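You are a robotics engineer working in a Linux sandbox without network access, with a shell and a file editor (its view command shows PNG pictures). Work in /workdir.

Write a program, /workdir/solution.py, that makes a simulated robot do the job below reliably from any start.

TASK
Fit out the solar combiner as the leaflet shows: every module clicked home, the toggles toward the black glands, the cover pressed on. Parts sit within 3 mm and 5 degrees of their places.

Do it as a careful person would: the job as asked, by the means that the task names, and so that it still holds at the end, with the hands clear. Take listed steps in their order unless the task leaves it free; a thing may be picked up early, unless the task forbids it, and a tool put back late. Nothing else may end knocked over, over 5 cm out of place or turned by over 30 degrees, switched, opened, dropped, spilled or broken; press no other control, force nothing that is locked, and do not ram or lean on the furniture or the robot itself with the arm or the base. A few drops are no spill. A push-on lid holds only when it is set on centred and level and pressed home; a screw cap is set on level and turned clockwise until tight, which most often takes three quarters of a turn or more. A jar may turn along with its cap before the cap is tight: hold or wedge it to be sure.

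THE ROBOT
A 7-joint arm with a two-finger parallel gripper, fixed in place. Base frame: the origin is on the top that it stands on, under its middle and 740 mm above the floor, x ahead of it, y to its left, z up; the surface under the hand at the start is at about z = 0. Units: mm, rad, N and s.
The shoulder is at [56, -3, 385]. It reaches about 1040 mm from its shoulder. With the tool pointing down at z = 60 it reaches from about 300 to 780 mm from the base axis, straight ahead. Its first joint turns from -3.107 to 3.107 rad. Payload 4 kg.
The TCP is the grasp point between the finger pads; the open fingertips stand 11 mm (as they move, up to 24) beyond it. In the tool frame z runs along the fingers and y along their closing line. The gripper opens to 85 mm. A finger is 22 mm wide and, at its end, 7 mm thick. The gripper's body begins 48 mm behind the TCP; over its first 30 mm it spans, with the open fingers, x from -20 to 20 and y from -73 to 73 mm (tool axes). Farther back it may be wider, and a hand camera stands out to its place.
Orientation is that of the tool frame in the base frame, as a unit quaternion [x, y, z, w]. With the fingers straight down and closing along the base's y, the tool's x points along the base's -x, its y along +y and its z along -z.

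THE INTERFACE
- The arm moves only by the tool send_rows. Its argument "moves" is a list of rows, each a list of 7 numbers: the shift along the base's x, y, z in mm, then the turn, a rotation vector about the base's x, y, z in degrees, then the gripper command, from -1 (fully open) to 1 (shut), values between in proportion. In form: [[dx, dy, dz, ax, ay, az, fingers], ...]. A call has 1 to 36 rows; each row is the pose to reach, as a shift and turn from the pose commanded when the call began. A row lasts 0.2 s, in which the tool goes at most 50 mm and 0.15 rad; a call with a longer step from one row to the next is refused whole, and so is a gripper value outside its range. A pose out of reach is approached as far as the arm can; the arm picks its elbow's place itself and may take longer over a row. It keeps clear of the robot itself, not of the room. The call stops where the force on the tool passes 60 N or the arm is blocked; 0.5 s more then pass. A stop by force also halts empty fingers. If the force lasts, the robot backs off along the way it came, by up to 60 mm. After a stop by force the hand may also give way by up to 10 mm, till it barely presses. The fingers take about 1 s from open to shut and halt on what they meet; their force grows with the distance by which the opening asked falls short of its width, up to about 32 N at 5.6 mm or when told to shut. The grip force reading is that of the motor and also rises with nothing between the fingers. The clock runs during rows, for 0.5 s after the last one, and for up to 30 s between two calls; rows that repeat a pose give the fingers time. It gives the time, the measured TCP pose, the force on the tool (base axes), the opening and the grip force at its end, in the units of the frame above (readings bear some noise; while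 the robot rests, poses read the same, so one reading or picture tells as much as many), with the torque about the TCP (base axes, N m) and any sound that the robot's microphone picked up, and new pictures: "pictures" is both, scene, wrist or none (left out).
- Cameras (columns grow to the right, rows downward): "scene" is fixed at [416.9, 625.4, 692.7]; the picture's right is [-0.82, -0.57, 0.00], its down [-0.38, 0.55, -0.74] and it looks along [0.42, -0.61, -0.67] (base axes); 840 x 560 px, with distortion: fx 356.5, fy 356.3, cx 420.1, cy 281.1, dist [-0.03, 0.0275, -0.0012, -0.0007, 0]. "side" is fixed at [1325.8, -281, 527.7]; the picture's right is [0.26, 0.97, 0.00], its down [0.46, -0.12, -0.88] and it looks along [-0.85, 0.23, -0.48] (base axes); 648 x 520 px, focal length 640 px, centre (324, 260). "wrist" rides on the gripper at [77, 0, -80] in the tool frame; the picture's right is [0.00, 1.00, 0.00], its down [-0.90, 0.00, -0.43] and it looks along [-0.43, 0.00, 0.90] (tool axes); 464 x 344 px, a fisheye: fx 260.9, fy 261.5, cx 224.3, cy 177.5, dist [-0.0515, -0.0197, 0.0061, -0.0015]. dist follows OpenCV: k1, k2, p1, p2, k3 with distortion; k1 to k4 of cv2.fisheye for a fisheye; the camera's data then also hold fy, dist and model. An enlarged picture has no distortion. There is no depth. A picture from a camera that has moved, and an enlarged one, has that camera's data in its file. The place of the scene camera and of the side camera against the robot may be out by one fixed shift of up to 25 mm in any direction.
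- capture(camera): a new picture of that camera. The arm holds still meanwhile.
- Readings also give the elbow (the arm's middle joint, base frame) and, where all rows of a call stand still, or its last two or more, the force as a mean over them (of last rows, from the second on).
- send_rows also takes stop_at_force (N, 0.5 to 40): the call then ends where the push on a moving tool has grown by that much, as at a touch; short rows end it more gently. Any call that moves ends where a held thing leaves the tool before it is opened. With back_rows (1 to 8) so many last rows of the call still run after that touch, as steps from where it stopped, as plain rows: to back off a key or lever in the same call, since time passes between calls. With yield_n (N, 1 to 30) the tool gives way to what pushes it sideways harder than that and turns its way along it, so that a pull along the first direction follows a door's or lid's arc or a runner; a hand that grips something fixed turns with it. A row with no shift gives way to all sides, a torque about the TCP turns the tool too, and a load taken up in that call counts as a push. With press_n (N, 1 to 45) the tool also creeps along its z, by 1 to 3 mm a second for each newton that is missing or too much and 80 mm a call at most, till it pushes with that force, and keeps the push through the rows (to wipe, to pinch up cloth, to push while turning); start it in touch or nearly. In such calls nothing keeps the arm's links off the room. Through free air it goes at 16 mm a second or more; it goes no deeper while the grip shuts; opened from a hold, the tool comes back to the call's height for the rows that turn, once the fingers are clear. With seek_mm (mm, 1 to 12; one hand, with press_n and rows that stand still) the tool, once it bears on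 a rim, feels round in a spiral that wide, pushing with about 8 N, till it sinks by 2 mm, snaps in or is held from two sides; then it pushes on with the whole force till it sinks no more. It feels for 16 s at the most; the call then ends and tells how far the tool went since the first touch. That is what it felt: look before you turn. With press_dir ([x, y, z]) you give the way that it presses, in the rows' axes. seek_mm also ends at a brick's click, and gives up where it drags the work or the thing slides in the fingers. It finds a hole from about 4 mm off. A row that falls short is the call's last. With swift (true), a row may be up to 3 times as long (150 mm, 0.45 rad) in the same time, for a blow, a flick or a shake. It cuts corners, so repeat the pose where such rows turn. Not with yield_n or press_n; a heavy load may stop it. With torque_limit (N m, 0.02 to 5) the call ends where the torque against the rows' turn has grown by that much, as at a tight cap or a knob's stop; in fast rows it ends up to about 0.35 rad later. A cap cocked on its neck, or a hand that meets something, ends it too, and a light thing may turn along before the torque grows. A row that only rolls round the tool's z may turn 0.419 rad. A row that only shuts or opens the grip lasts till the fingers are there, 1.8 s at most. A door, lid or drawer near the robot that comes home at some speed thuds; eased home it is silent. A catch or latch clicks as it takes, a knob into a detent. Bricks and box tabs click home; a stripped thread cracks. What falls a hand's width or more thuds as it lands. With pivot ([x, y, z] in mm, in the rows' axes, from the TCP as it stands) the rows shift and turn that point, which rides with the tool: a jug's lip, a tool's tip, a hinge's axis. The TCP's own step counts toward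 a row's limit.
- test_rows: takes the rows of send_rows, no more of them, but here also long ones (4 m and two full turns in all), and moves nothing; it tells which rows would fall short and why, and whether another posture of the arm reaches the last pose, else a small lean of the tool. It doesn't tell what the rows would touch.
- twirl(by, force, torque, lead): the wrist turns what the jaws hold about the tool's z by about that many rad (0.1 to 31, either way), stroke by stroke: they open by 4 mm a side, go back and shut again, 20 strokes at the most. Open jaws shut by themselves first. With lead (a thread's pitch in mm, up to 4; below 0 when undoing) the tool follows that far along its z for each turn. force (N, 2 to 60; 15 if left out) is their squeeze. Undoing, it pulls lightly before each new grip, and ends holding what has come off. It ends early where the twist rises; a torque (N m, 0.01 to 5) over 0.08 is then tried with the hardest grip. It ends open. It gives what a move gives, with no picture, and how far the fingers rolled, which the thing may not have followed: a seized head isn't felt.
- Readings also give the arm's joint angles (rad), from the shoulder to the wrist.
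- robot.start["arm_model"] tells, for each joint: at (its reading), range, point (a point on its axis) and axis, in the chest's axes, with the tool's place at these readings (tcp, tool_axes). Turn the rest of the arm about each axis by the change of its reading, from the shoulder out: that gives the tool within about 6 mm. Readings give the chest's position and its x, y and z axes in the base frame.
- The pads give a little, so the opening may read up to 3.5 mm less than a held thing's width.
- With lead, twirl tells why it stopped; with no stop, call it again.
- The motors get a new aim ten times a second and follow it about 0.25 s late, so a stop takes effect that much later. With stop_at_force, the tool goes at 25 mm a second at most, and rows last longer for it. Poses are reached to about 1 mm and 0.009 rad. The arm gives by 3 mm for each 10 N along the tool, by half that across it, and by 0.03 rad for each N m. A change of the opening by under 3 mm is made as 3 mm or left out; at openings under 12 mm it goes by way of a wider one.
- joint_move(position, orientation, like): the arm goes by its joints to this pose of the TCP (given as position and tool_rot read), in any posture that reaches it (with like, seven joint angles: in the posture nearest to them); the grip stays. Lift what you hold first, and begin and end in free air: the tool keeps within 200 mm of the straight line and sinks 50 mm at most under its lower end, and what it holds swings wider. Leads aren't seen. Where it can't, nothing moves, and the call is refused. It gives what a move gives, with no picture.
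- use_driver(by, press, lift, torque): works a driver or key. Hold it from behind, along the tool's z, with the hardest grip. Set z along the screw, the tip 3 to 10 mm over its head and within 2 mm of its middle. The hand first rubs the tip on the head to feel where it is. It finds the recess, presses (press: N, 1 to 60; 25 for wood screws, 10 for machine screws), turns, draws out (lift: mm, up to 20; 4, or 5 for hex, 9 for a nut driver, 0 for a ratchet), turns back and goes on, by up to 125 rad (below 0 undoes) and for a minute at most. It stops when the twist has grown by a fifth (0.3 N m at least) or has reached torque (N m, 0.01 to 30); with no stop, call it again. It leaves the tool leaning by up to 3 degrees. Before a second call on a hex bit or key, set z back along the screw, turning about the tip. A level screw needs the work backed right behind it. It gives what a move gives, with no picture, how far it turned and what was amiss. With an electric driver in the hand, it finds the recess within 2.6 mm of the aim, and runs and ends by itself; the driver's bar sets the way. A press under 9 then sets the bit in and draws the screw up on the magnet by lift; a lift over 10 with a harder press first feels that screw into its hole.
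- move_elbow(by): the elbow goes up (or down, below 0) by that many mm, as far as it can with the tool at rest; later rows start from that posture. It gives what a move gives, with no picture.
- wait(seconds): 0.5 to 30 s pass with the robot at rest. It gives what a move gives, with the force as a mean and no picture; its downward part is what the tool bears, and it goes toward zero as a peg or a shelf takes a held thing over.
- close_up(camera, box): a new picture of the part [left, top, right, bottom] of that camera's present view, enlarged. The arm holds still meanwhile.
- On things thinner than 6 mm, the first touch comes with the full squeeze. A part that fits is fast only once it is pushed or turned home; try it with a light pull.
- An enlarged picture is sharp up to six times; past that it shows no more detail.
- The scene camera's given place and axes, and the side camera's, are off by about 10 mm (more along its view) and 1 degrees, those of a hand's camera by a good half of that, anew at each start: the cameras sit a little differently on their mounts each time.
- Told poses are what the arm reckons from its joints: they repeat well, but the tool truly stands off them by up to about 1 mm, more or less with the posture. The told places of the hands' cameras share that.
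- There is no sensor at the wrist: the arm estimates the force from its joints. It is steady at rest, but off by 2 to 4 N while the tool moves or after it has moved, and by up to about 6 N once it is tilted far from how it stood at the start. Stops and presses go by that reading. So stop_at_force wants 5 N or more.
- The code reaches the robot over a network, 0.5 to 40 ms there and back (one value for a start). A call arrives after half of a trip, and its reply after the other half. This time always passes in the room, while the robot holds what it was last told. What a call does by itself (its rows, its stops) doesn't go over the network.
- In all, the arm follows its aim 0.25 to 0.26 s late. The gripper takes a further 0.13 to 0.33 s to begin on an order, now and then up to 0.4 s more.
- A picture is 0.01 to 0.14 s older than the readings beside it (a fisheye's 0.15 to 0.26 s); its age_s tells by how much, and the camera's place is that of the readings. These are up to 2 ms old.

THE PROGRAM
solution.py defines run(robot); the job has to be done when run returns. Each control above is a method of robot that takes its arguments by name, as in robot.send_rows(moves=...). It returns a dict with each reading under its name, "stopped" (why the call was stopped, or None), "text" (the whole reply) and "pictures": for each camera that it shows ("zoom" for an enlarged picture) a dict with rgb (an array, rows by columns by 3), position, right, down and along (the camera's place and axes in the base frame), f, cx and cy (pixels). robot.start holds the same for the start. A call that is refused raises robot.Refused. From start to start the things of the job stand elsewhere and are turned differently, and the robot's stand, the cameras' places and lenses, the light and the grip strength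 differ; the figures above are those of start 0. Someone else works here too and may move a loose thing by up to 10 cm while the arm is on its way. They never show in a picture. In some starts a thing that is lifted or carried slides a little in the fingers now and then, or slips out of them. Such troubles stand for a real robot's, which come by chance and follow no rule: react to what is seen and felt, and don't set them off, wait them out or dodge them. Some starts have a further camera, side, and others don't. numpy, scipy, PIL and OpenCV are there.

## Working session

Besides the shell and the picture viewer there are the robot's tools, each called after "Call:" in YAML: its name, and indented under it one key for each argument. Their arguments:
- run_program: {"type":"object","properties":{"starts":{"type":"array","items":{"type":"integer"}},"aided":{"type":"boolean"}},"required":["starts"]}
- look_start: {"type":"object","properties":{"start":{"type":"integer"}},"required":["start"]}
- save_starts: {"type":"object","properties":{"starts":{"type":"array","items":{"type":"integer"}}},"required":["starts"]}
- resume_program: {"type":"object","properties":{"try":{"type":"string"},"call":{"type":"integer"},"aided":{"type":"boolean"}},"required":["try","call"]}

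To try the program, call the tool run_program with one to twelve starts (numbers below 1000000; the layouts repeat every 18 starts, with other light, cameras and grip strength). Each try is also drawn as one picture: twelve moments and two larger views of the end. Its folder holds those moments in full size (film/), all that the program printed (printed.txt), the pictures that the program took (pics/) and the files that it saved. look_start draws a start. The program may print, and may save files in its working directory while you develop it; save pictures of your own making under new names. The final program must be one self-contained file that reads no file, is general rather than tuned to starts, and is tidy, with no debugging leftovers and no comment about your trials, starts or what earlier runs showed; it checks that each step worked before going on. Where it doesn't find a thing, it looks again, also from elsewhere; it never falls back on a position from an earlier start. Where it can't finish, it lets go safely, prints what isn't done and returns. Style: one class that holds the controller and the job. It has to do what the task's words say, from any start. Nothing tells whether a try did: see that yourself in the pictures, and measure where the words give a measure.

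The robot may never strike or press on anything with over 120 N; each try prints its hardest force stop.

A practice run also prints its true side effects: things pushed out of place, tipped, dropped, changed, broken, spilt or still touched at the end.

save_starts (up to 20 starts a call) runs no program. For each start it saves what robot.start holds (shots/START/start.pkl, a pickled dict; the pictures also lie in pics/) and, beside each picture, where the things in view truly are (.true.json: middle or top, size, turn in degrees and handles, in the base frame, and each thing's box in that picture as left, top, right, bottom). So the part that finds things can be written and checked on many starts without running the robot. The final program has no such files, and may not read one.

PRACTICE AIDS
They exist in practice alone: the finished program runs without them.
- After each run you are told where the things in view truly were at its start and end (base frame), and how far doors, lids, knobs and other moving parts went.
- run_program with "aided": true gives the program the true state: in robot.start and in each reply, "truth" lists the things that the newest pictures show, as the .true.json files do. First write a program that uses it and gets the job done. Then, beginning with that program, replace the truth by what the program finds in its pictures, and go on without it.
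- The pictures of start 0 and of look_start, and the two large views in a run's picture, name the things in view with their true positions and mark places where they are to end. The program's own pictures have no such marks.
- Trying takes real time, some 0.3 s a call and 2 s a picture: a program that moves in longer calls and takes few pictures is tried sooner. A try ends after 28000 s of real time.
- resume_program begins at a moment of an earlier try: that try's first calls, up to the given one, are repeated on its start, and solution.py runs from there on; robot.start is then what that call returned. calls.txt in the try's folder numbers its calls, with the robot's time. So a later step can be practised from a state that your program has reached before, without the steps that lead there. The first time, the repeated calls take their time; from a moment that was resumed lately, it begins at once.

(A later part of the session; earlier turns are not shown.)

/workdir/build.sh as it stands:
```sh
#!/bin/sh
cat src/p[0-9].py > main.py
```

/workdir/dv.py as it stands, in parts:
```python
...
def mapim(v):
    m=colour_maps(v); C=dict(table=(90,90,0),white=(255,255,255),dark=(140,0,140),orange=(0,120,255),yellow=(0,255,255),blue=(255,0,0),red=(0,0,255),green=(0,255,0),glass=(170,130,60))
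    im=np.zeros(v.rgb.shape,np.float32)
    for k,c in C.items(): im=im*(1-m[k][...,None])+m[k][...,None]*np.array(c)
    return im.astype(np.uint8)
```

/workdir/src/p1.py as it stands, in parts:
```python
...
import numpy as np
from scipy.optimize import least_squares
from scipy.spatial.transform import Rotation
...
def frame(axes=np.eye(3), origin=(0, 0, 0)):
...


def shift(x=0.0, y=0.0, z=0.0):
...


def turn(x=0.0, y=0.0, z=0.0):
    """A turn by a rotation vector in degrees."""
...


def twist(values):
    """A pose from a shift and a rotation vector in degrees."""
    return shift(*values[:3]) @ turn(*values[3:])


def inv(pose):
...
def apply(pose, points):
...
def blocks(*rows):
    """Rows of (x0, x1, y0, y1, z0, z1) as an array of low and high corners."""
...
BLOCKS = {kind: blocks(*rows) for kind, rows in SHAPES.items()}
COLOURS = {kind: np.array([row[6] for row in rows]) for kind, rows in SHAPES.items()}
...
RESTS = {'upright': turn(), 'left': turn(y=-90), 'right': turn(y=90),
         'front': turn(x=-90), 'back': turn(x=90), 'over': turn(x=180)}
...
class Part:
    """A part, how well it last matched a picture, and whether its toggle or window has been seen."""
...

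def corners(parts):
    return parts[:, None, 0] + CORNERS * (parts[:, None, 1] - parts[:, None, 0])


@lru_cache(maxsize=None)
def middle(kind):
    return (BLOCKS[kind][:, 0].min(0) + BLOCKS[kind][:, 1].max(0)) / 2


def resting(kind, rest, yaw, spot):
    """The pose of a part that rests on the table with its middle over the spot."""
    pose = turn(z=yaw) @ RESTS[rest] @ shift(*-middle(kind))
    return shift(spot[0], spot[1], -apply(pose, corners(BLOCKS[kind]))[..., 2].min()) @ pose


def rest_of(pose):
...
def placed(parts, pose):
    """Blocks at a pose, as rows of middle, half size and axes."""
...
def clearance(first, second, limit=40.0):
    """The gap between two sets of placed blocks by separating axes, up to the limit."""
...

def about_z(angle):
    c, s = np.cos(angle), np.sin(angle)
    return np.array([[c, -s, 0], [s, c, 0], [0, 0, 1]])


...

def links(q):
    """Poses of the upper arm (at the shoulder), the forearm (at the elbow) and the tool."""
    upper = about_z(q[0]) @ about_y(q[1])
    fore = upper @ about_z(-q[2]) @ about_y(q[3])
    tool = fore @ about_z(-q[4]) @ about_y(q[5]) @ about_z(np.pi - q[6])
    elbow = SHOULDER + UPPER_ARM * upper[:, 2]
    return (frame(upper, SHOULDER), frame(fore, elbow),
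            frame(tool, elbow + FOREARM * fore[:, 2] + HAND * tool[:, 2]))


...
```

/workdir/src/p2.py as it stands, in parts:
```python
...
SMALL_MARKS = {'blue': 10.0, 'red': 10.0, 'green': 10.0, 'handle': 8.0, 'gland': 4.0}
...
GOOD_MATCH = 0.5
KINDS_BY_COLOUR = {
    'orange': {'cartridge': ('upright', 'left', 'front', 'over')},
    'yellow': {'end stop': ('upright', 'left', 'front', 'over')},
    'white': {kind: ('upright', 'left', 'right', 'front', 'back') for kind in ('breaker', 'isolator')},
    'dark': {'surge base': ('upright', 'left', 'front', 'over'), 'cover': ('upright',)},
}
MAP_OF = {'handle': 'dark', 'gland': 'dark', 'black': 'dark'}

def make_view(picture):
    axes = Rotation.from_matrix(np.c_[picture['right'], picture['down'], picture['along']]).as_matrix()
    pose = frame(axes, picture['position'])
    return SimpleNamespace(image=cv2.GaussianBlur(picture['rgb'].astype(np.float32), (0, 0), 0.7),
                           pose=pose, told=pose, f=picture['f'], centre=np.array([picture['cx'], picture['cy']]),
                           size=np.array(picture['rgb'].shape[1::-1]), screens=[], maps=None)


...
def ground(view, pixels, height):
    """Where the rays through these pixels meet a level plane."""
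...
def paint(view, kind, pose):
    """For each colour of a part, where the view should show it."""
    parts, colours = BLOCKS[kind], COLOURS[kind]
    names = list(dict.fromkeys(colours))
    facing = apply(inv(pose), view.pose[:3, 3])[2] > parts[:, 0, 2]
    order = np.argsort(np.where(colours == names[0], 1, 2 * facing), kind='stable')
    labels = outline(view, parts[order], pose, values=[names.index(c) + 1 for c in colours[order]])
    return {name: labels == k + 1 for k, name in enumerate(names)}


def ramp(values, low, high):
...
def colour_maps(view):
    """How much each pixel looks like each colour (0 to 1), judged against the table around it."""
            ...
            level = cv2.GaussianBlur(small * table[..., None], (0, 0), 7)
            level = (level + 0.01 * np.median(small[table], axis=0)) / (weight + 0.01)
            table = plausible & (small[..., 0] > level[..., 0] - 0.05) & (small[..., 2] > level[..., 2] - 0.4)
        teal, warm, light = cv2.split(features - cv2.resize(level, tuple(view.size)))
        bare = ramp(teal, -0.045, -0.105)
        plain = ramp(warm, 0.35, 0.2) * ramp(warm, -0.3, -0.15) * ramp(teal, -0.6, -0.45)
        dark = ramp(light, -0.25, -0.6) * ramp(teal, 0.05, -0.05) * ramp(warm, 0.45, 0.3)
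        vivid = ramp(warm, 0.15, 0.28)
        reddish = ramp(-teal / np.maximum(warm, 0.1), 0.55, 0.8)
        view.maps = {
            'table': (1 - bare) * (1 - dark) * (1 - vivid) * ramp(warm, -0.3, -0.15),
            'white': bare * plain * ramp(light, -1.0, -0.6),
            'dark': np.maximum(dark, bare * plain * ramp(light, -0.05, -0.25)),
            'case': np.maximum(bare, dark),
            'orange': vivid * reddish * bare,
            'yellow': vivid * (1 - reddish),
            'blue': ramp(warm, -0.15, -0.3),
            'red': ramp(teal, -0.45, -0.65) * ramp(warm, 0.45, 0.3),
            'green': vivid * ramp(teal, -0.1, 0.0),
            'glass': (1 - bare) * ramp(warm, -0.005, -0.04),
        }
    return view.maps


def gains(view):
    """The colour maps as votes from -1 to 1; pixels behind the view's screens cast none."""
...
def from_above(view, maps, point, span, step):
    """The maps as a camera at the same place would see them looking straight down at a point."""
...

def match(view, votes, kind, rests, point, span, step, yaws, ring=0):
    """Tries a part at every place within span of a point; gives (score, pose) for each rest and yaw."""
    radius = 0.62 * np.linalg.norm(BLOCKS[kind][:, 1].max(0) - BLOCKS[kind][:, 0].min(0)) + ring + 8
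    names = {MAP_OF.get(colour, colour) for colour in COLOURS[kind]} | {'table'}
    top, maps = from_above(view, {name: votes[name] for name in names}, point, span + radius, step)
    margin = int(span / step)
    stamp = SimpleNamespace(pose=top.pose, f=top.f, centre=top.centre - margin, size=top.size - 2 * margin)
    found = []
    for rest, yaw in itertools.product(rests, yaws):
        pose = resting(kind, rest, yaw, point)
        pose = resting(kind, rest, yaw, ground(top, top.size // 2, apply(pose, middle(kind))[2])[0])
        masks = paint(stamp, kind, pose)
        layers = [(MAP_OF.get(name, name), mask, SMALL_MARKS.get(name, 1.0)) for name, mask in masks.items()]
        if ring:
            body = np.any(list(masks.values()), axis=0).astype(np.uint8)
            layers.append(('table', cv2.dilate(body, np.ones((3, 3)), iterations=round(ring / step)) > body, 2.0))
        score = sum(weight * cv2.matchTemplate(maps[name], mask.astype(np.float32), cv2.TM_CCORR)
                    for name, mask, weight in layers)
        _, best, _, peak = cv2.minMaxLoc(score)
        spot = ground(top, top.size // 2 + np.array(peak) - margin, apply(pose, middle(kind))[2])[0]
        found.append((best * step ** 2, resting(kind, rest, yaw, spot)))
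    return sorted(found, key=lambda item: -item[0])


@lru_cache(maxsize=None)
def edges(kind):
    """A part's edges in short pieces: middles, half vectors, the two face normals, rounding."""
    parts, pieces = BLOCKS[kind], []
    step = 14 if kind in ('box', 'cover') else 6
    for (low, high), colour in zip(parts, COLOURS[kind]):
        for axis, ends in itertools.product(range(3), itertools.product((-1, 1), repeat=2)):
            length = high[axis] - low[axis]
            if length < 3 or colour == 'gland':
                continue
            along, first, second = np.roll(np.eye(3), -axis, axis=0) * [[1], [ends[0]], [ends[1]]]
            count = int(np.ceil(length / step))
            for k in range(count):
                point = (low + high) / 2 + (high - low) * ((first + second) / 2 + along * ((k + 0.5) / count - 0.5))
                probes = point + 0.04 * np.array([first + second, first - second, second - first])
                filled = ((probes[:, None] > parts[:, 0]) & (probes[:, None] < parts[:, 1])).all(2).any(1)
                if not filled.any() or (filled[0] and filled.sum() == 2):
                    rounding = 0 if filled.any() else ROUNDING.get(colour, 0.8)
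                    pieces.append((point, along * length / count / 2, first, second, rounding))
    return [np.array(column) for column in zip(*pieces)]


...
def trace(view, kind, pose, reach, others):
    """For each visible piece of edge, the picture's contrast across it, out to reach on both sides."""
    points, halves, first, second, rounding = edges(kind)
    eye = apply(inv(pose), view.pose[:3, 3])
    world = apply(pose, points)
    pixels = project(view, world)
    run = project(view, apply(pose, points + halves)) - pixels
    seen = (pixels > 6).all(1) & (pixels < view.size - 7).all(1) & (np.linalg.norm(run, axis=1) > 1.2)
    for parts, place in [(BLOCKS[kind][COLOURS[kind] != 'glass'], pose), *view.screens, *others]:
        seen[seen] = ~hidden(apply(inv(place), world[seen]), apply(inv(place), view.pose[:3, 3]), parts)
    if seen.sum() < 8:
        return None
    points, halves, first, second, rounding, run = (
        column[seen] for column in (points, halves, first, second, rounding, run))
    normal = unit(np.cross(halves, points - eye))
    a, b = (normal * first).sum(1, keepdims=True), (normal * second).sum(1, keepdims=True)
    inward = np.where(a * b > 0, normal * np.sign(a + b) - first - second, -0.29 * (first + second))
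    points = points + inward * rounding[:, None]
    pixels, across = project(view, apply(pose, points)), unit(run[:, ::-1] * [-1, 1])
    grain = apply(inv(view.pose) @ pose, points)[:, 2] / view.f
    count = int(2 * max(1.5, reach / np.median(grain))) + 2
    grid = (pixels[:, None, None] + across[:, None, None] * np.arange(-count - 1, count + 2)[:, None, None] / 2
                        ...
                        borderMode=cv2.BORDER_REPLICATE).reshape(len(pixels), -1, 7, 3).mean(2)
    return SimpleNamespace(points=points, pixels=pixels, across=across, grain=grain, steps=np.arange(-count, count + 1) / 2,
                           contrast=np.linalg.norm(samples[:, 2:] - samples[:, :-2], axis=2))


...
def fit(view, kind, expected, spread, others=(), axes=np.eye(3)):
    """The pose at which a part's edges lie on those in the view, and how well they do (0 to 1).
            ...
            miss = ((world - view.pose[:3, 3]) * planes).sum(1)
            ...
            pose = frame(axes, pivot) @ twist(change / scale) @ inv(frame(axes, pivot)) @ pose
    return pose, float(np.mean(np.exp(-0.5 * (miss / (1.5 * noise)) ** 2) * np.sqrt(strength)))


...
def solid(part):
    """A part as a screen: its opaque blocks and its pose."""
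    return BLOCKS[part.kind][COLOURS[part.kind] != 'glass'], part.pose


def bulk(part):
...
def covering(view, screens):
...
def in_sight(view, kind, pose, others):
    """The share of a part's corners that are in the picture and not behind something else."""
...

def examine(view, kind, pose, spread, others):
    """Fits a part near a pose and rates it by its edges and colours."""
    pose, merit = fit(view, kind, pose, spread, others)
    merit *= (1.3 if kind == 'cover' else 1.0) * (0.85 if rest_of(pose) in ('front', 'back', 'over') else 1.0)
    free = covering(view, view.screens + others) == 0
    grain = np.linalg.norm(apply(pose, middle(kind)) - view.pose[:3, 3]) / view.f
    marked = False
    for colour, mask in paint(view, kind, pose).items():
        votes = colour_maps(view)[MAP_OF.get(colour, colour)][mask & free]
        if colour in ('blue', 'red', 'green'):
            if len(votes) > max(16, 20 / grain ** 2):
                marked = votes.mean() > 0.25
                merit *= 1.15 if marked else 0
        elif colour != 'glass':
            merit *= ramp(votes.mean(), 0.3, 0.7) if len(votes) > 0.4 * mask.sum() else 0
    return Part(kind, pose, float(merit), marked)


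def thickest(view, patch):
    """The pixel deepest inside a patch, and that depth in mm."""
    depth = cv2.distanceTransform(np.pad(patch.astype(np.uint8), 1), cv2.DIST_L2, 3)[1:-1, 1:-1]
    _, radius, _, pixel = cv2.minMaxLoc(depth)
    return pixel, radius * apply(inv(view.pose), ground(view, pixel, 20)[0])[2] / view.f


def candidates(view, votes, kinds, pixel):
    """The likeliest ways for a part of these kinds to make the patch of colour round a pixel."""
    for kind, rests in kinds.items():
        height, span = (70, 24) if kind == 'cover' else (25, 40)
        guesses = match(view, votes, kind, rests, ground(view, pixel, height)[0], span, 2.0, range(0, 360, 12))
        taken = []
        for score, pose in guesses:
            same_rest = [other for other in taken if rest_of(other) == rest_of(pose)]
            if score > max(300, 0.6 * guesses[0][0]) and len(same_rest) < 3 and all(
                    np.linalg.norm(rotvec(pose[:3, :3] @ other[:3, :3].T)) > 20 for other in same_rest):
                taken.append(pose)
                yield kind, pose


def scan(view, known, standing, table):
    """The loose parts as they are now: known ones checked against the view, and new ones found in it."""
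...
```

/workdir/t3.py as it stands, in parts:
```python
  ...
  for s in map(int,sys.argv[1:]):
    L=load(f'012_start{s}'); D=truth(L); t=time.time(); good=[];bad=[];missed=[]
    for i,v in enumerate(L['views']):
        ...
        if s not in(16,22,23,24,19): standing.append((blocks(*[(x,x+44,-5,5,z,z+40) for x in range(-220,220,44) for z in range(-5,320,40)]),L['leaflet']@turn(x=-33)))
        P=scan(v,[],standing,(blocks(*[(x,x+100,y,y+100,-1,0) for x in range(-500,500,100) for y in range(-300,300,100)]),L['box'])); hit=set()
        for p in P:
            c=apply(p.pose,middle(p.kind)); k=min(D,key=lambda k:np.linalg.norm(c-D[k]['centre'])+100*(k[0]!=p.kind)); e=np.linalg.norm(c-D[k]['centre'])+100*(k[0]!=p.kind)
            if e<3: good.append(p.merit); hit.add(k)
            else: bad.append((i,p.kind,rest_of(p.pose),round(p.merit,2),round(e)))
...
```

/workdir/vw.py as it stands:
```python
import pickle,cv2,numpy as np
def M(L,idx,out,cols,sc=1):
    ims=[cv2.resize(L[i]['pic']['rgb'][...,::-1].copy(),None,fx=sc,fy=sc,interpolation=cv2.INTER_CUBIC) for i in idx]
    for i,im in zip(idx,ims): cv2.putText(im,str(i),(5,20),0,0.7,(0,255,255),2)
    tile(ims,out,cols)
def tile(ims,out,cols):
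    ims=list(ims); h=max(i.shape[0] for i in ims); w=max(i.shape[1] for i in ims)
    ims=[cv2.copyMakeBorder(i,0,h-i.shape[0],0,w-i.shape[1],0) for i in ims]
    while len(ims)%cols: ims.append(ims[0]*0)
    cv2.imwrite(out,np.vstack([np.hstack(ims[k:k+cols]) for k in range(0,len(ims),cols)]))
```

View /workdir/v/a.png

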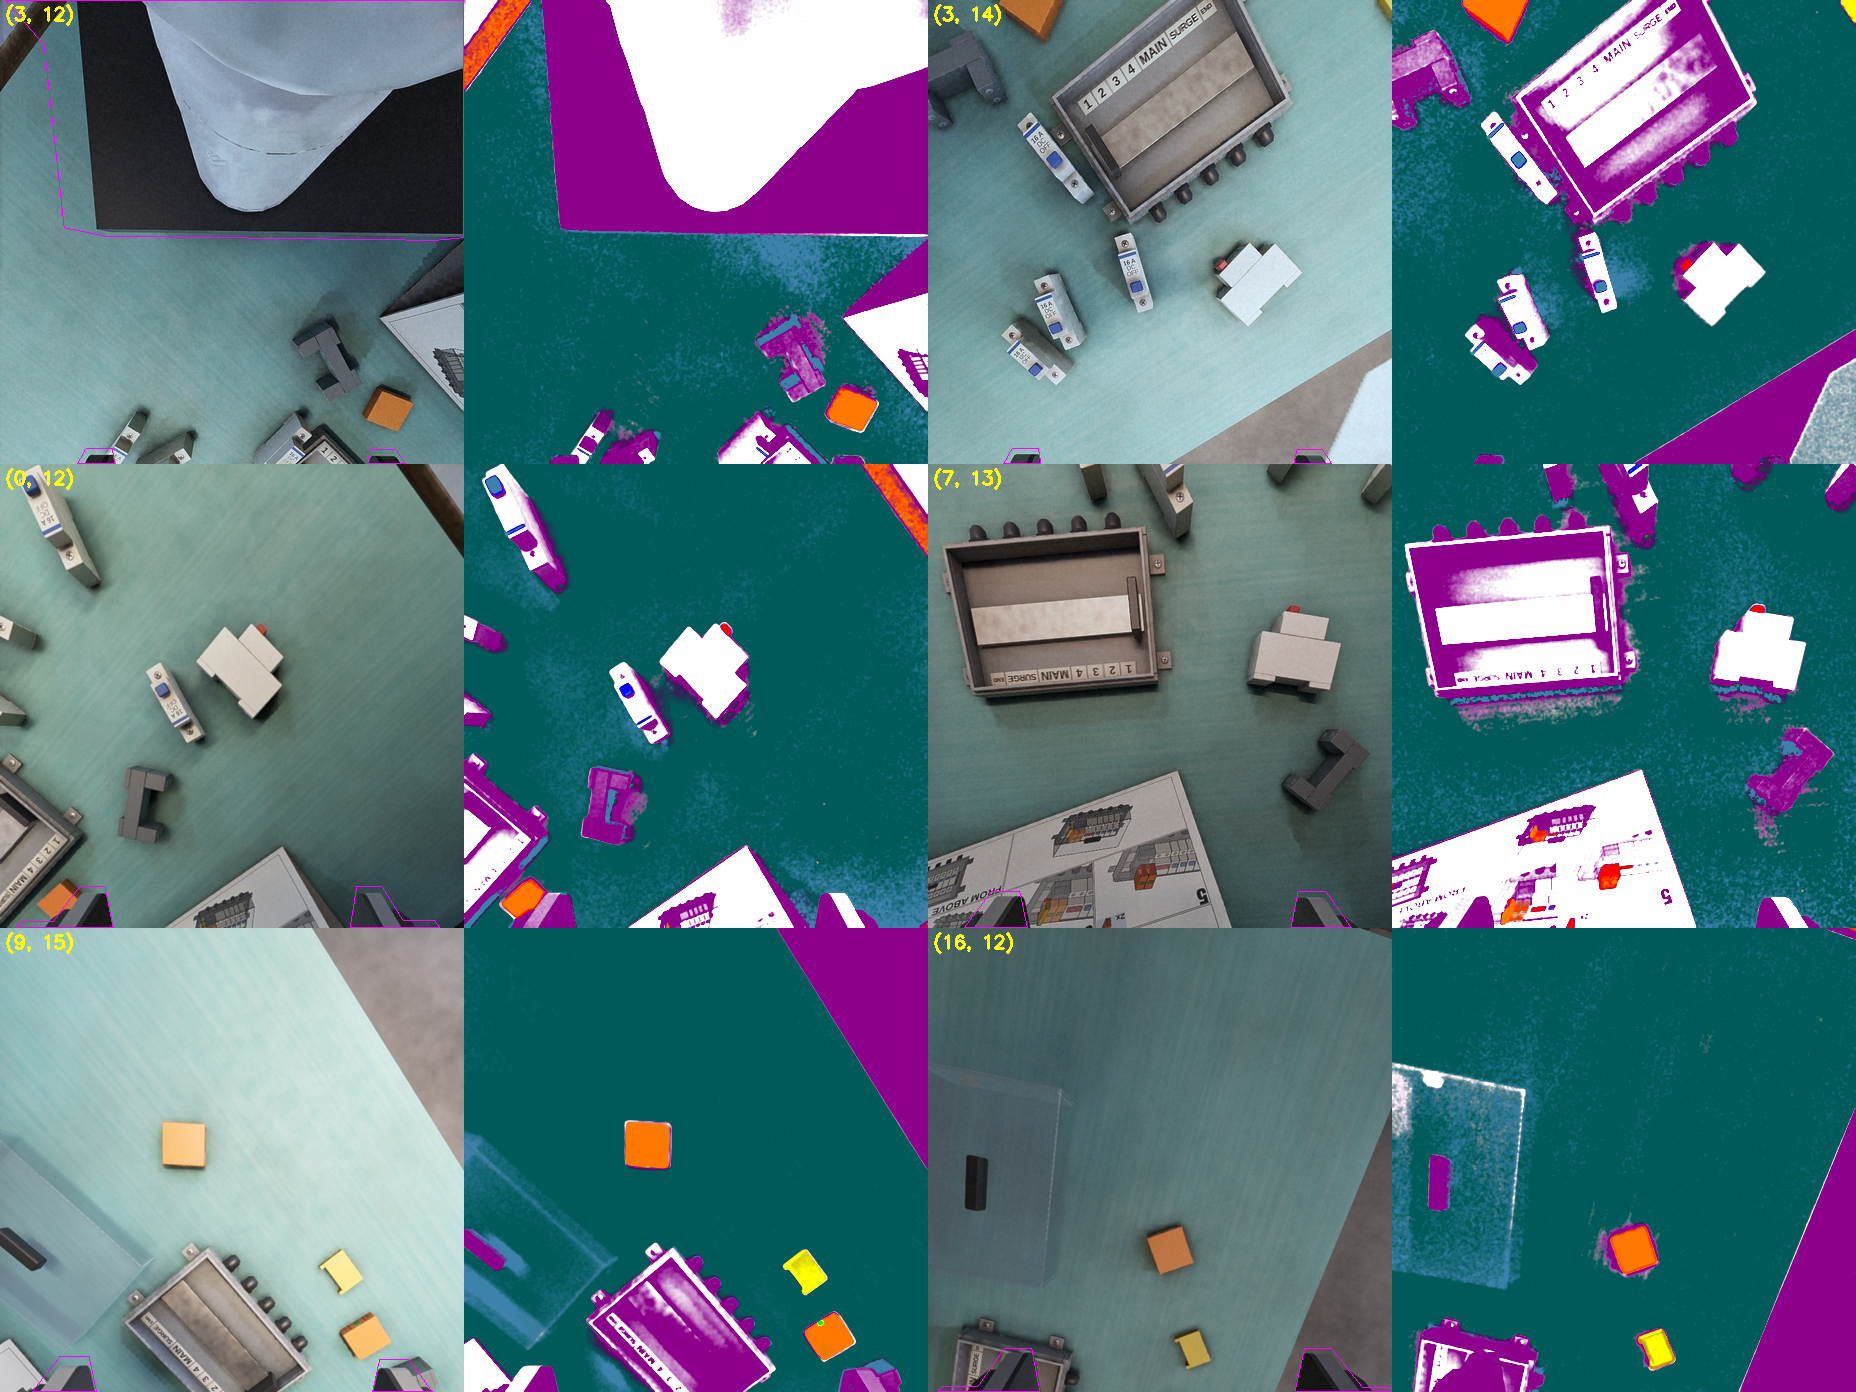

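```bash
cd /workdir && python3 - <<'E'
s=open('/workdir/src/p1.py').read()
s=s.replace("from scipy.optimize","from scipy.fft import irfft2, next_fast_len, rfft2\nfrom scipy.optimize")
s=s.replace('''def resting(kind, rest, yaw, spot):
    """The pose of a part that rests on the table with its middle over the spot."""
    pose = turn(z=yaw) @ RESTS[rest] @ shift(*-middle(kind))
    return shift(spot[0], spot[1], -apply(pose, corners(BLOCKS[kind]))[..., 2].min()) @ pose
''','''@lru_cache(maxsize=None)
def height(kind, rest):
    """How high the middle of a part is in a rest."""
    return -apply(RESTS[rest], corners(BLOCKS[kind]) - middle(kind))[..., 2].min()


def resting(kind, rest, yaw, spot):
    """The pose of a part that rests on the table with its middle over the spot."""
    return frame(about_z(np.radians(yaw)), (spot[0], spot[1], height(kind, rest))) @ RESTS[rest] @ shift(*-middle(kind))
''')
a=s.index("def about_z("); b=s.index("def links(")
fn=s[a:b]; s=s[:a]+s[b:]
s=s.replace("def twist(values):",fn+"def twist(values):")
s=s.replace('''def corners(parts):''','''def opaque(kind):
    return BLOCKS[kind][COLOURS[kind] != 'glass']


def corners(parts):''')
open('/workdir/src/p1.py','w').write(s)

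s=open('/workdir/src/p2.py').read()
s=s.replace("BLOCKS[kind][COLOURS[kind] != 'glass']","opaque(kind)").replace("BLOCKS[part.kind][COLOURS[part.kind] != 'glass']","opaque(part.kind)")
s=s.replace("""    return {name: labels == k + 1 for k, name in enumerate(names)}""","""    return {name: labels == k + 1 for k, name in enumerate(names) if name != 'glass'}""")
s=s.replace("""            'glass': (1 - bare) * ramp(warm, -0.005, -0.04),\n""","")
a=s.index("def match("); b=s.index("@lru_cache(maxsize=None)\ndef edges(")
s=s[:a]+'''def match(view, votes, kind, rests, point, span, step, yaws, ring=0):
    """Tries a part at every place within span of a point; gives (score, pose) for each rest and yaw, best first."""
    radius = 0.62 * np.linalg.norm(opaque(kind)[:, 1].max(0) - opaque(kind)[:, 0].min(0)) + ring + 8
    names = {MAP_OF.get(colour, colour) for colour in COLOURS[kind] if colour != 'glass'} | {'table'}
    top, maps = from_above(view, {name: votes[name] for name in names}, point, span + radius, step)
    size, margin = [next_fast_len(int(top.size[0]), real=True)] * 2, int(span / step)
    spectra = {name: rfft2(value, size) for name, value in maps.items()}
    stamp = SimpleNamespace(pose=top.pose, f=top.f, centre=top.centre - margin, size=top.size - 2 * margin)
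    found = []
    for rest in rests:
        level = point[2] if kind == 'cover' else height(kind, rest)
        centre = ground(top, top.size // 2, level)[0]
        for yaw in yaws:
            masks = paint(stamp, kind, resting(kind, rest, yaw, centre))
            layers = [(MAP_OF.get(name, name), mask, SMALL_MARKS.get(name, 1.0)) for name, mask in masks.items()]
            if ring:
                body = np.any(list(masks.values()), axis=0).astype(np.uint8)
                layers.append(('table', cv2.dilate(body, np.ones((3, 3)), iterations=round(ring / step)) > body, 2.0))
            score = irfft2(sum(spectra[name] * rfft2(np.float32(weight) * mask, size).conj()
                               for name, mask, weight in layers), size)
            _, best, _, peak = cv2.minMaxLoc(score[:2 * margin + 1, :2 * margin + 1])
            spot = ground(top, top.size // 2 + np.array(peak) - margin, level)[0]
            found.append((best * step ** 2, resting(kind, rest, yaw, spot)))
    return sorted(found, key=lambda item: -item[0])


'''+s[b:]
a=s.index("def examine(")
s=s[:a]+'''def examine(view, kind, pose, spread, others):
    """Fits a part near a pose and rates it by its edges and colours."""
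    pose, merit = fit(view, kind, pose, spread, others)
    merit *= 0.85 if rest_of(pose) in ('front', 'back', 'over') else 1.0
    free = covering(view, view.screens + others) == 0
    grain = np.linalg.norm(apply(pose, middle(kind)) - view.pose[:3, 3]) / view.f
    marked = False
    for colour, mask in paint(view, kind, pose).items():
        votes = colour_maps(view)[MAP_OF.get(colour, colour)][mask & free]
        if colour in ('blue', 'red', 'green'):
            if len(votes) > max(16, 20 / grain ** 2):
                marked = votes.mean() > 0.25
                merit *= 1.15 if marked else 0
        else:
            merit *= ramp(votes.mean(), 0.3, 0.7) if len(votes) > 0.4 * mask.sum() else 0
    return Part(kind, pose, float(merit), marked)


def thickest(view, patch):
    """The pixel deepest inside a patch, and that depth in mm."""
    depth = cv2.distanceTransform(np.pad(patch.astype(np.uint8), 1), cv2.DIST_L2, 3)[1:-1, 1:-1]
    _, radius, _, pixel = cv2.minMaxLoc(depth)
    return pixel, radius * apply(inv(view.pose), ground(view, pixel, 20)[0])[2] / view.f


def table_in(view):
    """The part of the picture that shows the table and what is on it."""
    table = cv2.morphologyEx((colour_maps(view)['table'] > 0.7).astype(np.uint8), cv2.MORPH_OPEN, np.ones((11, 11)))
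    count, labels, stats, _ = cv2.connectedComponentsWithStats(table)
    if count > 1:
        large = 1 + np.flatnonzero(stats[1:, cv2.CC_STAT_AREA] > 0.2 * stats[1:, cv2.CC_STAT_AREA].max())
        table = np.isin(labels, large).astype(np.uint8)
        cv2.fillConvexPoly(table, cv2.convexHull(cv2.findNonZero(table)), 1)
    return table


def candidates(view, votes, kinds, pixel):
    """The likeliest ways for a part of these kinds to make the patch of colour round a pixel."""
    for kind, rests in kinds.items():
        level, span, ring = (70, 24, 6) if kind == 'cover' else (25, 40, 0)
        guesses = match(view, votes, kind, rests, ground(view, pixel, level)[0], span, 2.0,
                        range(0, 180, 6) if kind == 'cover' else range(0, 360, 12), ring)
        taken = []
        for score, pose in guesses:
            if score < max(300, 0.65 * guesses[0][0]):
                break
            same_rest = [other for other in taken if other[2, :3] @ pose[2, :3] > 0.9]
            if len(same_rest) < 4 and all(np.sum(pose[:3, :3] * other[:3, :3]) < 2.85 for other in same_rest):
                taken.append(pose)
                yield kind, pose


def scan(view, known, standing):
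    """The loose parts as they are now: known ones checked against the view, and new ones found in it."""
    parts = []
    for k, part in enumerate(known):
        others = standing + [solid(other) for other in parts + known[k + 1:]]
        if in_sight(view, part.kind, part.pose, others) >= 0.85:
            seen = examine(view, part.kind, part.pose, (3, 3, 0.4, 0.15, 0.15, 4), others)
            if seen.merit < max(GOOD_MATCH, min(0.7, part.merit - 0.15)):
                continue
            part.pose, part.merit, part.marked = seen.pose, seen.merit, part.marked or seen.marked
        parts.append(part)
    votes = gains(view)
    furniture = np.concatenate([placed(*screen) for screen in standing])
    off_table = 1 - table_in(view)
    for colour, kinds in KINDS_BY_COLOUR.items():
        tried = off_table.copy()
        for _ in range(7):
            others = standing + [solid(part) for part in parts]
            covered = covering(view, view.screens + others)
            patch = cv2.morphologyEx((votes[colour] > 0.2).astype(np.uint8), cv2.MORPH_CLOSE, np.ones((3, 3)))
            pixel, depth = thickest(view, patch > cv2.dilate(tried | covered, np.ones((3, 3))))
            if depth < 4.5:
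                break
            free = {name: value * (covered == 0) for name, value in votes.items()}
            options = [(kind, pose, in_sight(view, kind, pose, others))
                       for kind, pose in candidates(view, free, kinds, pixel)
                       if clearance(placed(BLOCKS[kind], pose), furniture) > -5]
            best = max((examine(view, kind, pose, (3, 3, 0.4, 0.15, 0.15, 7), others)
                        for kind, pose, share in options if share >= 0.5), key=lambda part: part.merit, default=None)
            if best is not None and best.merit > GOOD_MATCH and in_sight(view, best.kind, best.pose, others) >= 0.85:
                rivals = [part for part in parts if clearance(bulk(part), bulk(best)) < -3]
                if all(rival.merit < best.merit for rival in rivals):
                    parts = [part for part in parts if part not in rivals] + [best]
                    continue
            cv2.circle(tried, pixel, int(35 * view.f / np.linalg.norm(ground(view, pixel, 20) - view.pose[:3, 3])), 1, -1)
    return parts
'''
open('/workdir/src/p2.py','w').write(s)
s=open('/workdir/t3.py').read()
s=s.replace(",(blocks(*[(x,x+100,y,y+100,-1,0) for x in range(-500,500,100) for y in range(-300,300,100)]),L['box']))",")")
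s=s.replace("if e<3: good.append(p.merit); hit.add(k)","if e<3:\n                hit.add(k); (cov if p.kind=='cover' else good).append(round(p.merit,2))").replace("good=[];","good=[];cov=[];").replace("'BAD'","cov,'BAD'")
open('/workdir/t3.py','w').write(s)
s=open('/workdir/dv.py').read()
s=s.replace(",glass=(170,130,60)","")
open('/workdir/dv.py','w').write(s)
E
./build.sh; export OMP_NUM_THREADS=1; python3 t3.py 0 3 6 7 9 10 13
```

```text
0 29 [0.69 0.74 0.92] [] BAD [] MISS [(15, 'cover'), (18, 'cover')] 16
3 25 [0.76 0.79 0.97] [0.54, 0.54, 0.5] BAD [(13, 'breaker', 'back', 0.5, 124)] MISS [(0, 'breaker'), (13, 'surge base'), (18, 'cartridge')] 21
6 34 [0.62 0.76 0.84] [] BAD [] MISS [(12, 'surge base'), (15, 'cover'), (16, 'cover')] 19
7 24 [0.71 0.81 0.95] [] BAD [(15, 'cartridge', 'left', 0.98, 3)] MISS [(15, 'cartridge'), (16, 'cover'), (17, 'cover'), (18, 'cover')] 16
9 23 [0.65 0.73 0.93] [] BAD [] MISS [(0, 'end stop'), (11, 'surge base'), (14, 'end stop'), (16, 'cover'), (17, 'cover')] 18
10 30 [0.69 0.79 0.94] [0.55] BAD [] MISS [(17, 'cover')] 18
13 26 [0.63 0.73 0.88] [0.52, 0.5] BAD [] MISS [(0, 'cover'), (11, 'breaker'), (11, 'surge base')] 16
```

```bash
cd /workdir && python3 - <<'E'
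s=open('/workdir/src/p2.py').read()
s=s.replace('''the two face normals, rounding."""
    parts, pieces = BLOCKS[kind], []
    step = 14 if kind in ('box', 'cover') else 6
    for (low, high), colour in zip(parts, COLOURS[kind]):
''','''the two face normals, rounding, worth."""
    parts, pieces = BLOCKS[kind], []
    for (low, high), colour in zip(parts, COLOURS[kind]):
        step, worth = 14 if kind == 'box' or colour == 'glass' else 6, 0.1 if colour == 'glass' else 1.0
''')
s=s.replace("first, second, rounding))","first, second, rounding, worth))")
s=s.replace("points, halves, first, second, rounding = edges(kind)","points, halves, first, second, rounding, worth = edges(kind)")
s=s.replace("return SimpleNamespace(points=points, pixels=pixels, across=across, grain=grain, steps=np.arange(-count, count + 1) / 2,\n","return SimpleNamespace(points=points, pixels=pixels, across=across, grain=grain, worth=worth[seen],\n                           steps=np.arange(-count, count + 1) / 2,\n")
s=s.replace("float(np.mean(np.exp(-0.5 * (miss / (1.5 * noise)) ** 2) * np.sqrt(strength)))","np.average(np.exp(-0.5 * (miss / (1.5 * noise)) ** 2) * np.sqrt(strength), weights=seen.worth)")
open('/workdir/src/p2.py','w').write(s)
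E
./build.sh; export OMP_NUM_THREADS=1; python3 t3.py 16 22 23 24 19 0 7 & cp t3.py t3b.py; sed -i 's#v/a.png#v/b.png#' t3b.py; python3 t3b.py 3 6 9 10 13; wait
```

```text
3 25 [0.76 0.79 0.97] [0.68, 0.63, 0.77] BAD [(13, 'breaker', 'back', 0.5, 124)] MISS [(0, 'breaker'), (13, 'surge base'), (18, 'cartridge')] 25
6 34 [0.62 0.76 0.84] [0.61, 0.61] BAD [] MISS [(12, 'surge base')] 22
9 23 [0.65 0.73 0.93] [0.62, 0.61] BAD [] MISS [(0, 'end stop'), (11, 'surge base'), (14, 'end stop')] 20
10 30 [0.69 0.79 0.94] [0.59, 0.59, 0.82] BAD [] MISS [] 20
13 26 [0.63 0.73 0.88] [0.68, 0.62, 0.59] BAD [] MISS [(11, 'breaker'), (11, 'surge base')] 18
16 23 [0.71 0.78 0.92] [0.59, 0.65, 0.66] BAD [(14, 'isolator', 'right', 0.52, 282), (15, 'cover', 'upright', 0.57, 266)] MISS [] 29
22 26 [0.58 0.76 0.92] [0.58, 0.56] BAD [(14, 'isolator', 'left', 0.55, 347), (15, 'isolator', 'upright', 0.53, 243)] MISS [(15, 'breaker')] 27
23 25 [0.73 0.8  0.93] [0.53, 0.7] BAD [(15, 'cover', 'upright', 0.6, 220), (18, 'cover', 'upright', 0.53, 216)] MISS [(18, 'breaker'), (18, 'surge base')] 21
24 27 [0.73 0.74 0.88] [0.61, 0.73] BAD [] MISS [(12, 'surge base'), (15, 'surge base')] 25
19 30 [0.53 0.8  0.96] [0.85, 0.68, 0.63] BAD [(14, 'cover', 'upright', 0.55, 203), (15, 'cover', 'upright', 0.63, 273), (18, 'cover', 'upright', 0.65, 271)] MISS [(15, 'breaker')] 18
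0 29 [0.69 0.74 0.92] [0.61] BAD [] MISS [(15, 'cover')] 18
7 24 [0.71 0.81 0.95] [0.62, 0.75] BAD [(15, 'cartridge', 'left', 0.98, 3), (16, 'cover', 'upright', 0.59, 3)] MISS [(15, 'cartridge'), (16, 'cover')] 18
```

View /workdir/v/b.png

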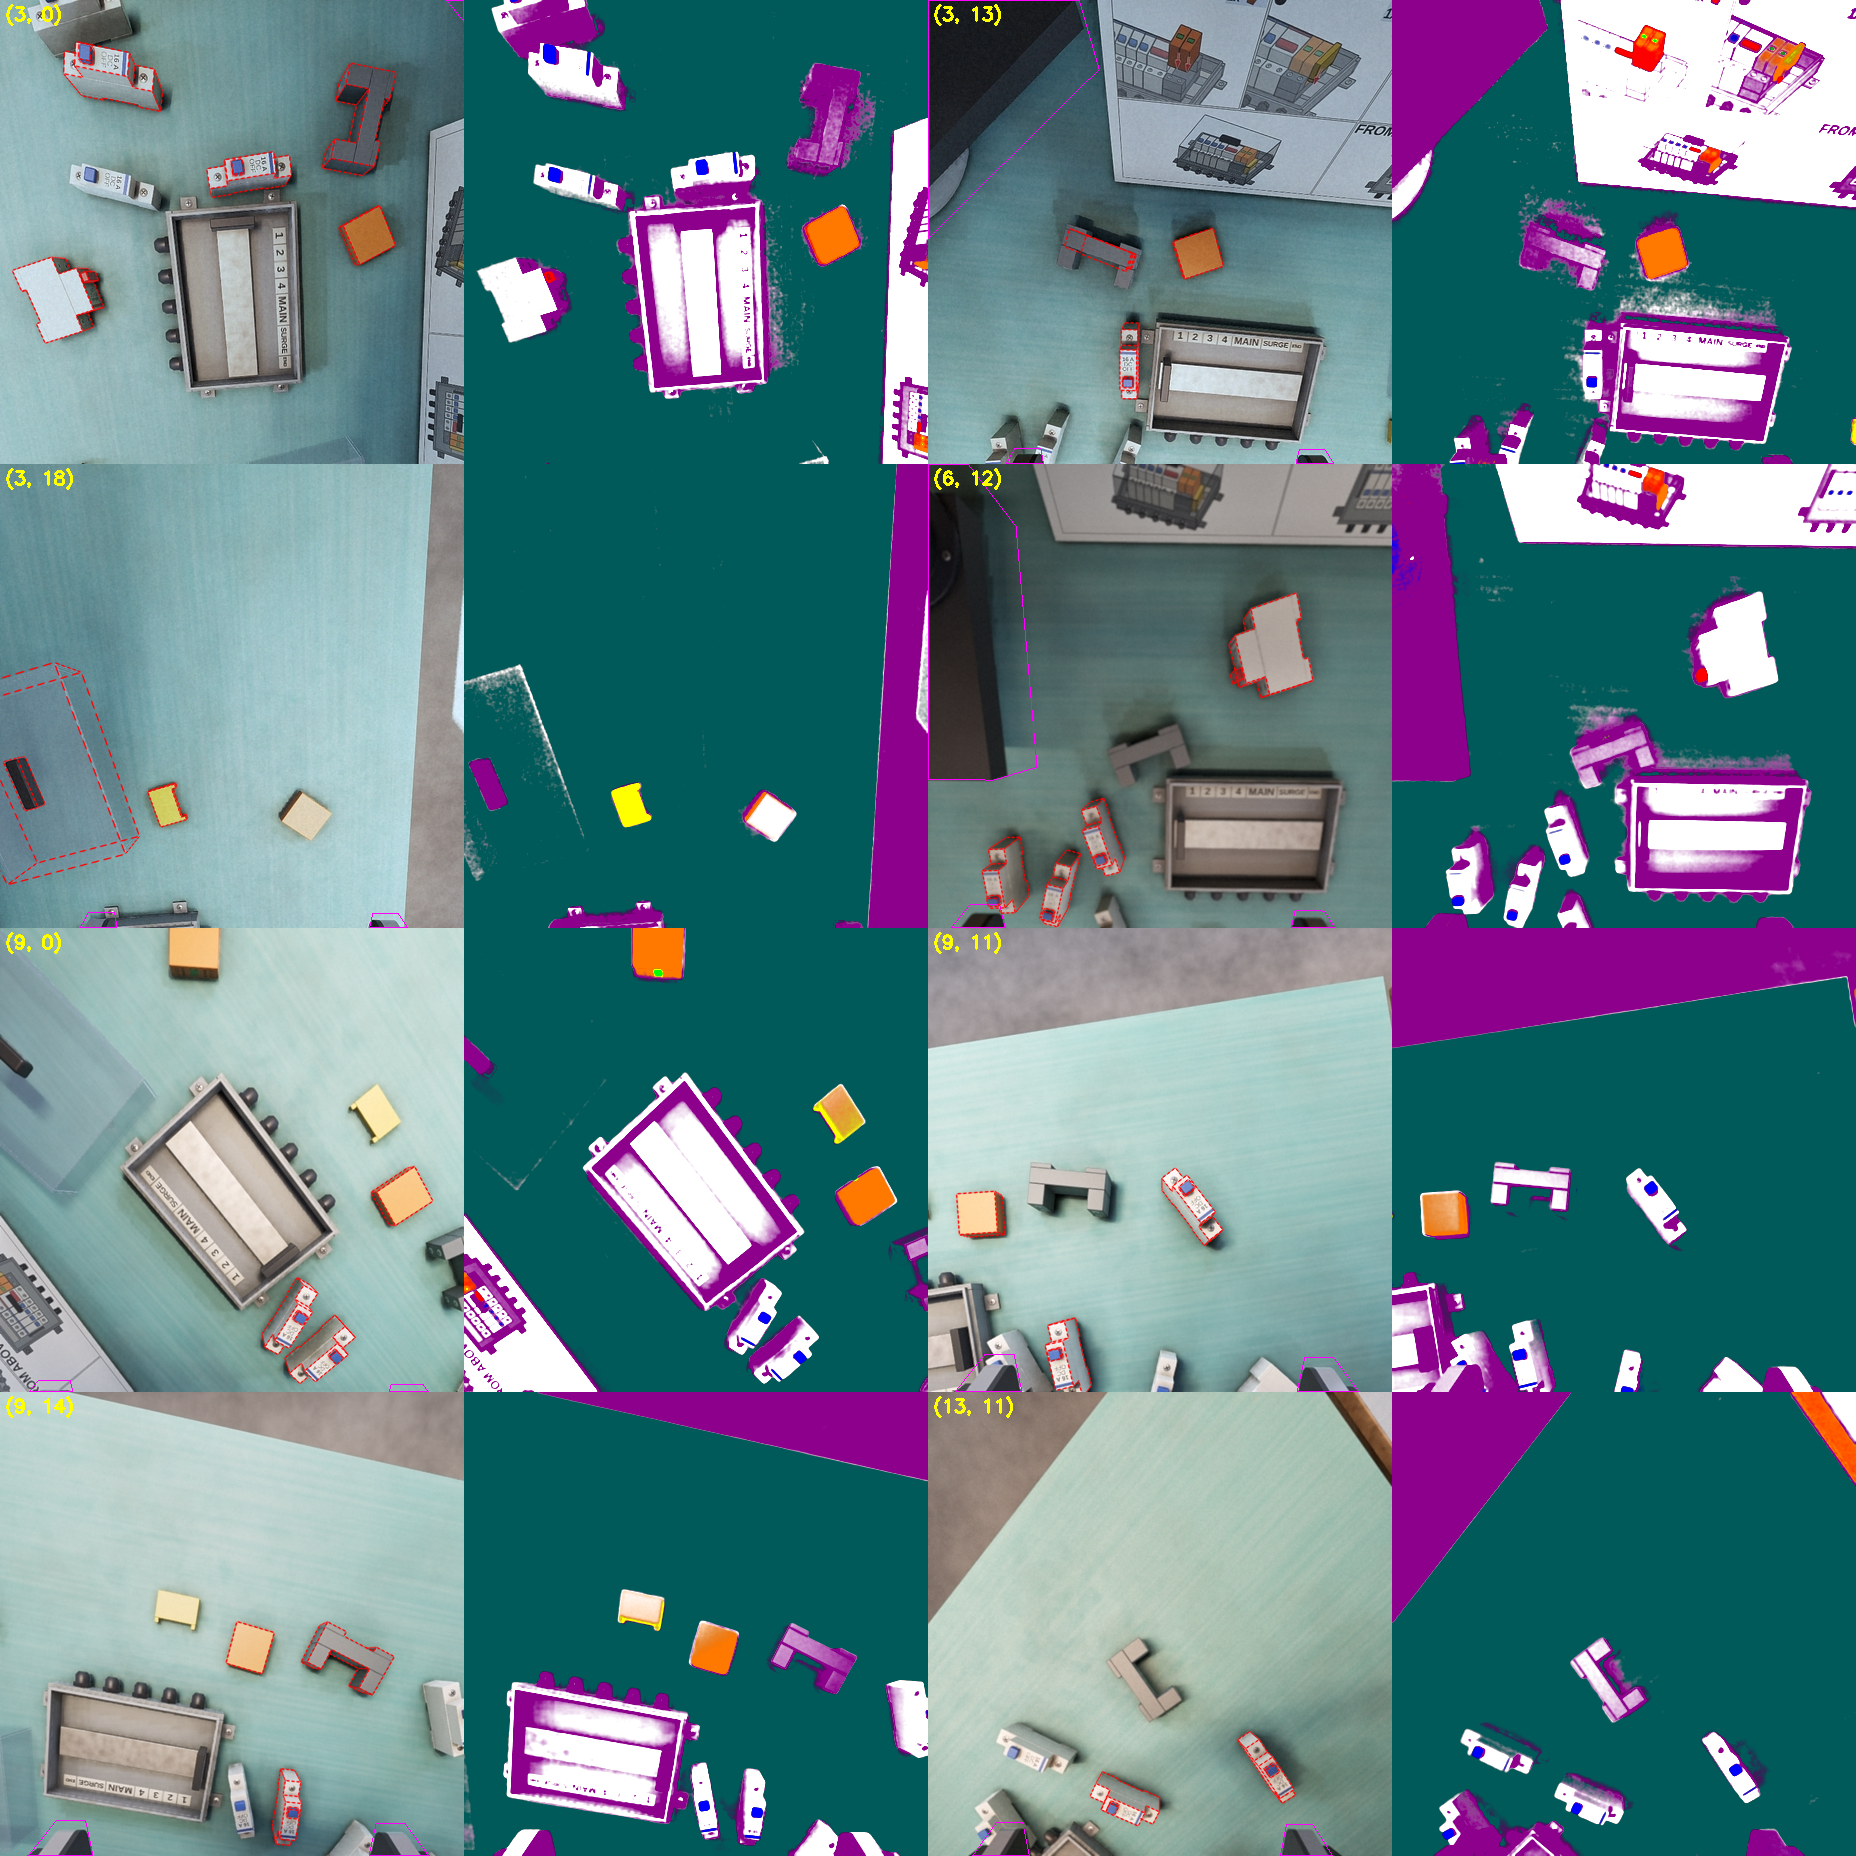

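```bash
cd /workdir && python3 - <<'E'
s=open('/workdir/src/p2.py').read()
a=s.index("KINDS_BY_COLOUR = {"); b=s.index("def make_view(")
s=s[:a]+'''EITHER_WAY = ('upright', 'left', 'front', 'over')
RESTS_TO_TRY = {'breaker': tuple(RESTS)[:5], 'isolator': tuple(RESTS)[:5], 'surge base': EITHER_WAY,
                'cartridge': EITHER_WAY, 'end stop': EITHER_WAY, 'cover': ('upright',)}
KINDS_BY_COLOUR = {'vivid': ('cartridge', 'end stop'), 'white': ('breaker', 'isolator', 'surge base'),
                   'dark': ('surge base', 'cover')}
MAP_OF = {'handle': 'dark', 'gland': 'dark', 'black': 'dark', 'orange': 'vivid', 'yellow': 'vivid', 'slate': 'case'}


'''+s[b:]
s=s.replace("""        reddish = ramp(-teal / np.maximum(warm, 0.1), 0.55, 0.8)
""","""        reddish = ramp(-features[..., 0] / np.maximum(warm, 0.1), 0.2, 0.45)
""")
s=s.replace("""            'orange': vivid * reddish * bare,
            'yellow': vivid * (1 - reddish),
""","""            'slate': np.maximum(dark, bare * plain * ramp(light, 0.15, -0.15)),
            'vivid': vivid * np.maximum(bare, 1 - dark),
            'orange': vivid * reddish,
            'yellow': vivid * (1 - reddish),
""")
s=s.replace("""        votes = colour_maps(view)[MAP_OF.get(colour, colour)][mask & free]
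        if colour in ('blue', 'red', 'green'):
            if len(votes) > max(16, 20 / grain ** 2):
                marked = votes.mean() > 0.25
                merit *= 1.15 if marked else 0
        else:
            merit *= ramp(votes.mean(), 0.3, 0.7) if len(votes) > 0.4 * mask.sum() else 0
""","""        shown = mask & free
        if colour in ('blue', 'red', 'green'):
            if shown.sum() > max(16, 20 / grain ** 2):
                marked = maps[colour][shown].mean() > 0.25
                merit *= 1.15 if marked else 0
        elif shown.sum() <= 0.4 * mask.sum():
            merit = 0
        elif colour == 'handle':
            around = (cv2.dilate(mask.astype(np.uint8), np.ones((3, 3)), iterations=round(8 / grain)) > mask) & free
            merit *= 1.15 * ramp(maps['dark'][shown].mean() - maps['dark'][around].mean(), 0.3, 0.65)
        else:
            merit *= ramp(1 - maps['table'][shown].mean(), 0.3, 0.7)
            merit *= 0.75 + 0.25 * ramp(maps[colour][shown].mean(), 0.1, 0.6)
""")
s=s.replace("    marked = False\n","    maps, marked = colour_maps(view), False\n")
s=s.replace("""    for kind, rests in kinds.items():
""","""    for kind in kinds:
""").replace("guesses = match(view, votes, kind, rests, ground","guesses = match(view, votes, kind, RESTS_TO_TRY[kind], ground")
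open('/workdir/src/p2.py','w').write(s)
s=open('/workdir/src/p1.py').read()
s=s.replace("'dark')","'slate')")
open('/workdir/src/p1.py','w').write(s)
E
./build.sh; export OMP_NUM_THREADS=1; python3 t3.py 16 22 23 24 19 0 & python3 t3b.py 3 6 9 10 13 7; wait
```

```text
3 28 [0.75 0.78 0.96] [0.79, 0.72, 0.89] BAD [] MISS [(18, 'cartridge')] 39
6 35 [0.62 0.76 0.84] [0.7, 0.7] BAD [] MISS [] 35
9 26 [0.72 0.81 0.91] [0.71, 0.7] BAD [] MISS [(14, 'end stop')] 32
10 30 [0.7  0.78 0.94] [0.68, 0.68, 0.94] BAD [(13, 'surge base', 'upright', 0.52, 115)] MISS [] 31
13 27 [0.66 0.73 0.88] [0.78, 0.71, 0.67] BAD [] MISS [(11, 'breaker')] 24
7 24 [0.71 0.82 0.95] [0.71, 0.87] BAD [(15, 'cartridge', 'left', 0.98, 3), (16, 'cover', 'upright', 0.67, 3)] MISS [(15, 'cartridge'), (16, 'cover')] 28
16 23 [0.71 0.79 0.92] [0.67, 0.75, 0.76] BAD [(14, 'isolator', 'right', 0.52, 282), (15, 'isolator', 'right', 0.55, 306)] MISS [] 48
22 26 [0.73 0.78 0.92] [0.66, 0.65] BAD [(14, 'isolator', 'left', 0.55, 347), (15, 'isolator', 'upright', 0.53, 243)] MISS [(15, 'breaker')] 43
23 26 [0.73 0.8  0.93] [0.61, 0.8] BAD [(14, 'surge base', 'left', 0.62, 369)] MISS [(18, 'breaker')] 34
24 30 [0.73 0.74 0.89] [0.7, 0.84] BAD [(11, 'surge base', 'left', 0.58, 277)] MISS [] 32
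19 31 [0.77 0.8  0.95] [0.98, 0.78, 0.73] BAD [(14, 'surge base', 'front', 0.56, 147), (15, 'surge base', 'upright', 0.57, 184), (18, 'cover', 'upright', 0.62, 271)] MISS [] 27
0 29 [0.69 0.78 0.92] [0.55, 0.7] BAD [] MISS [] 26
```

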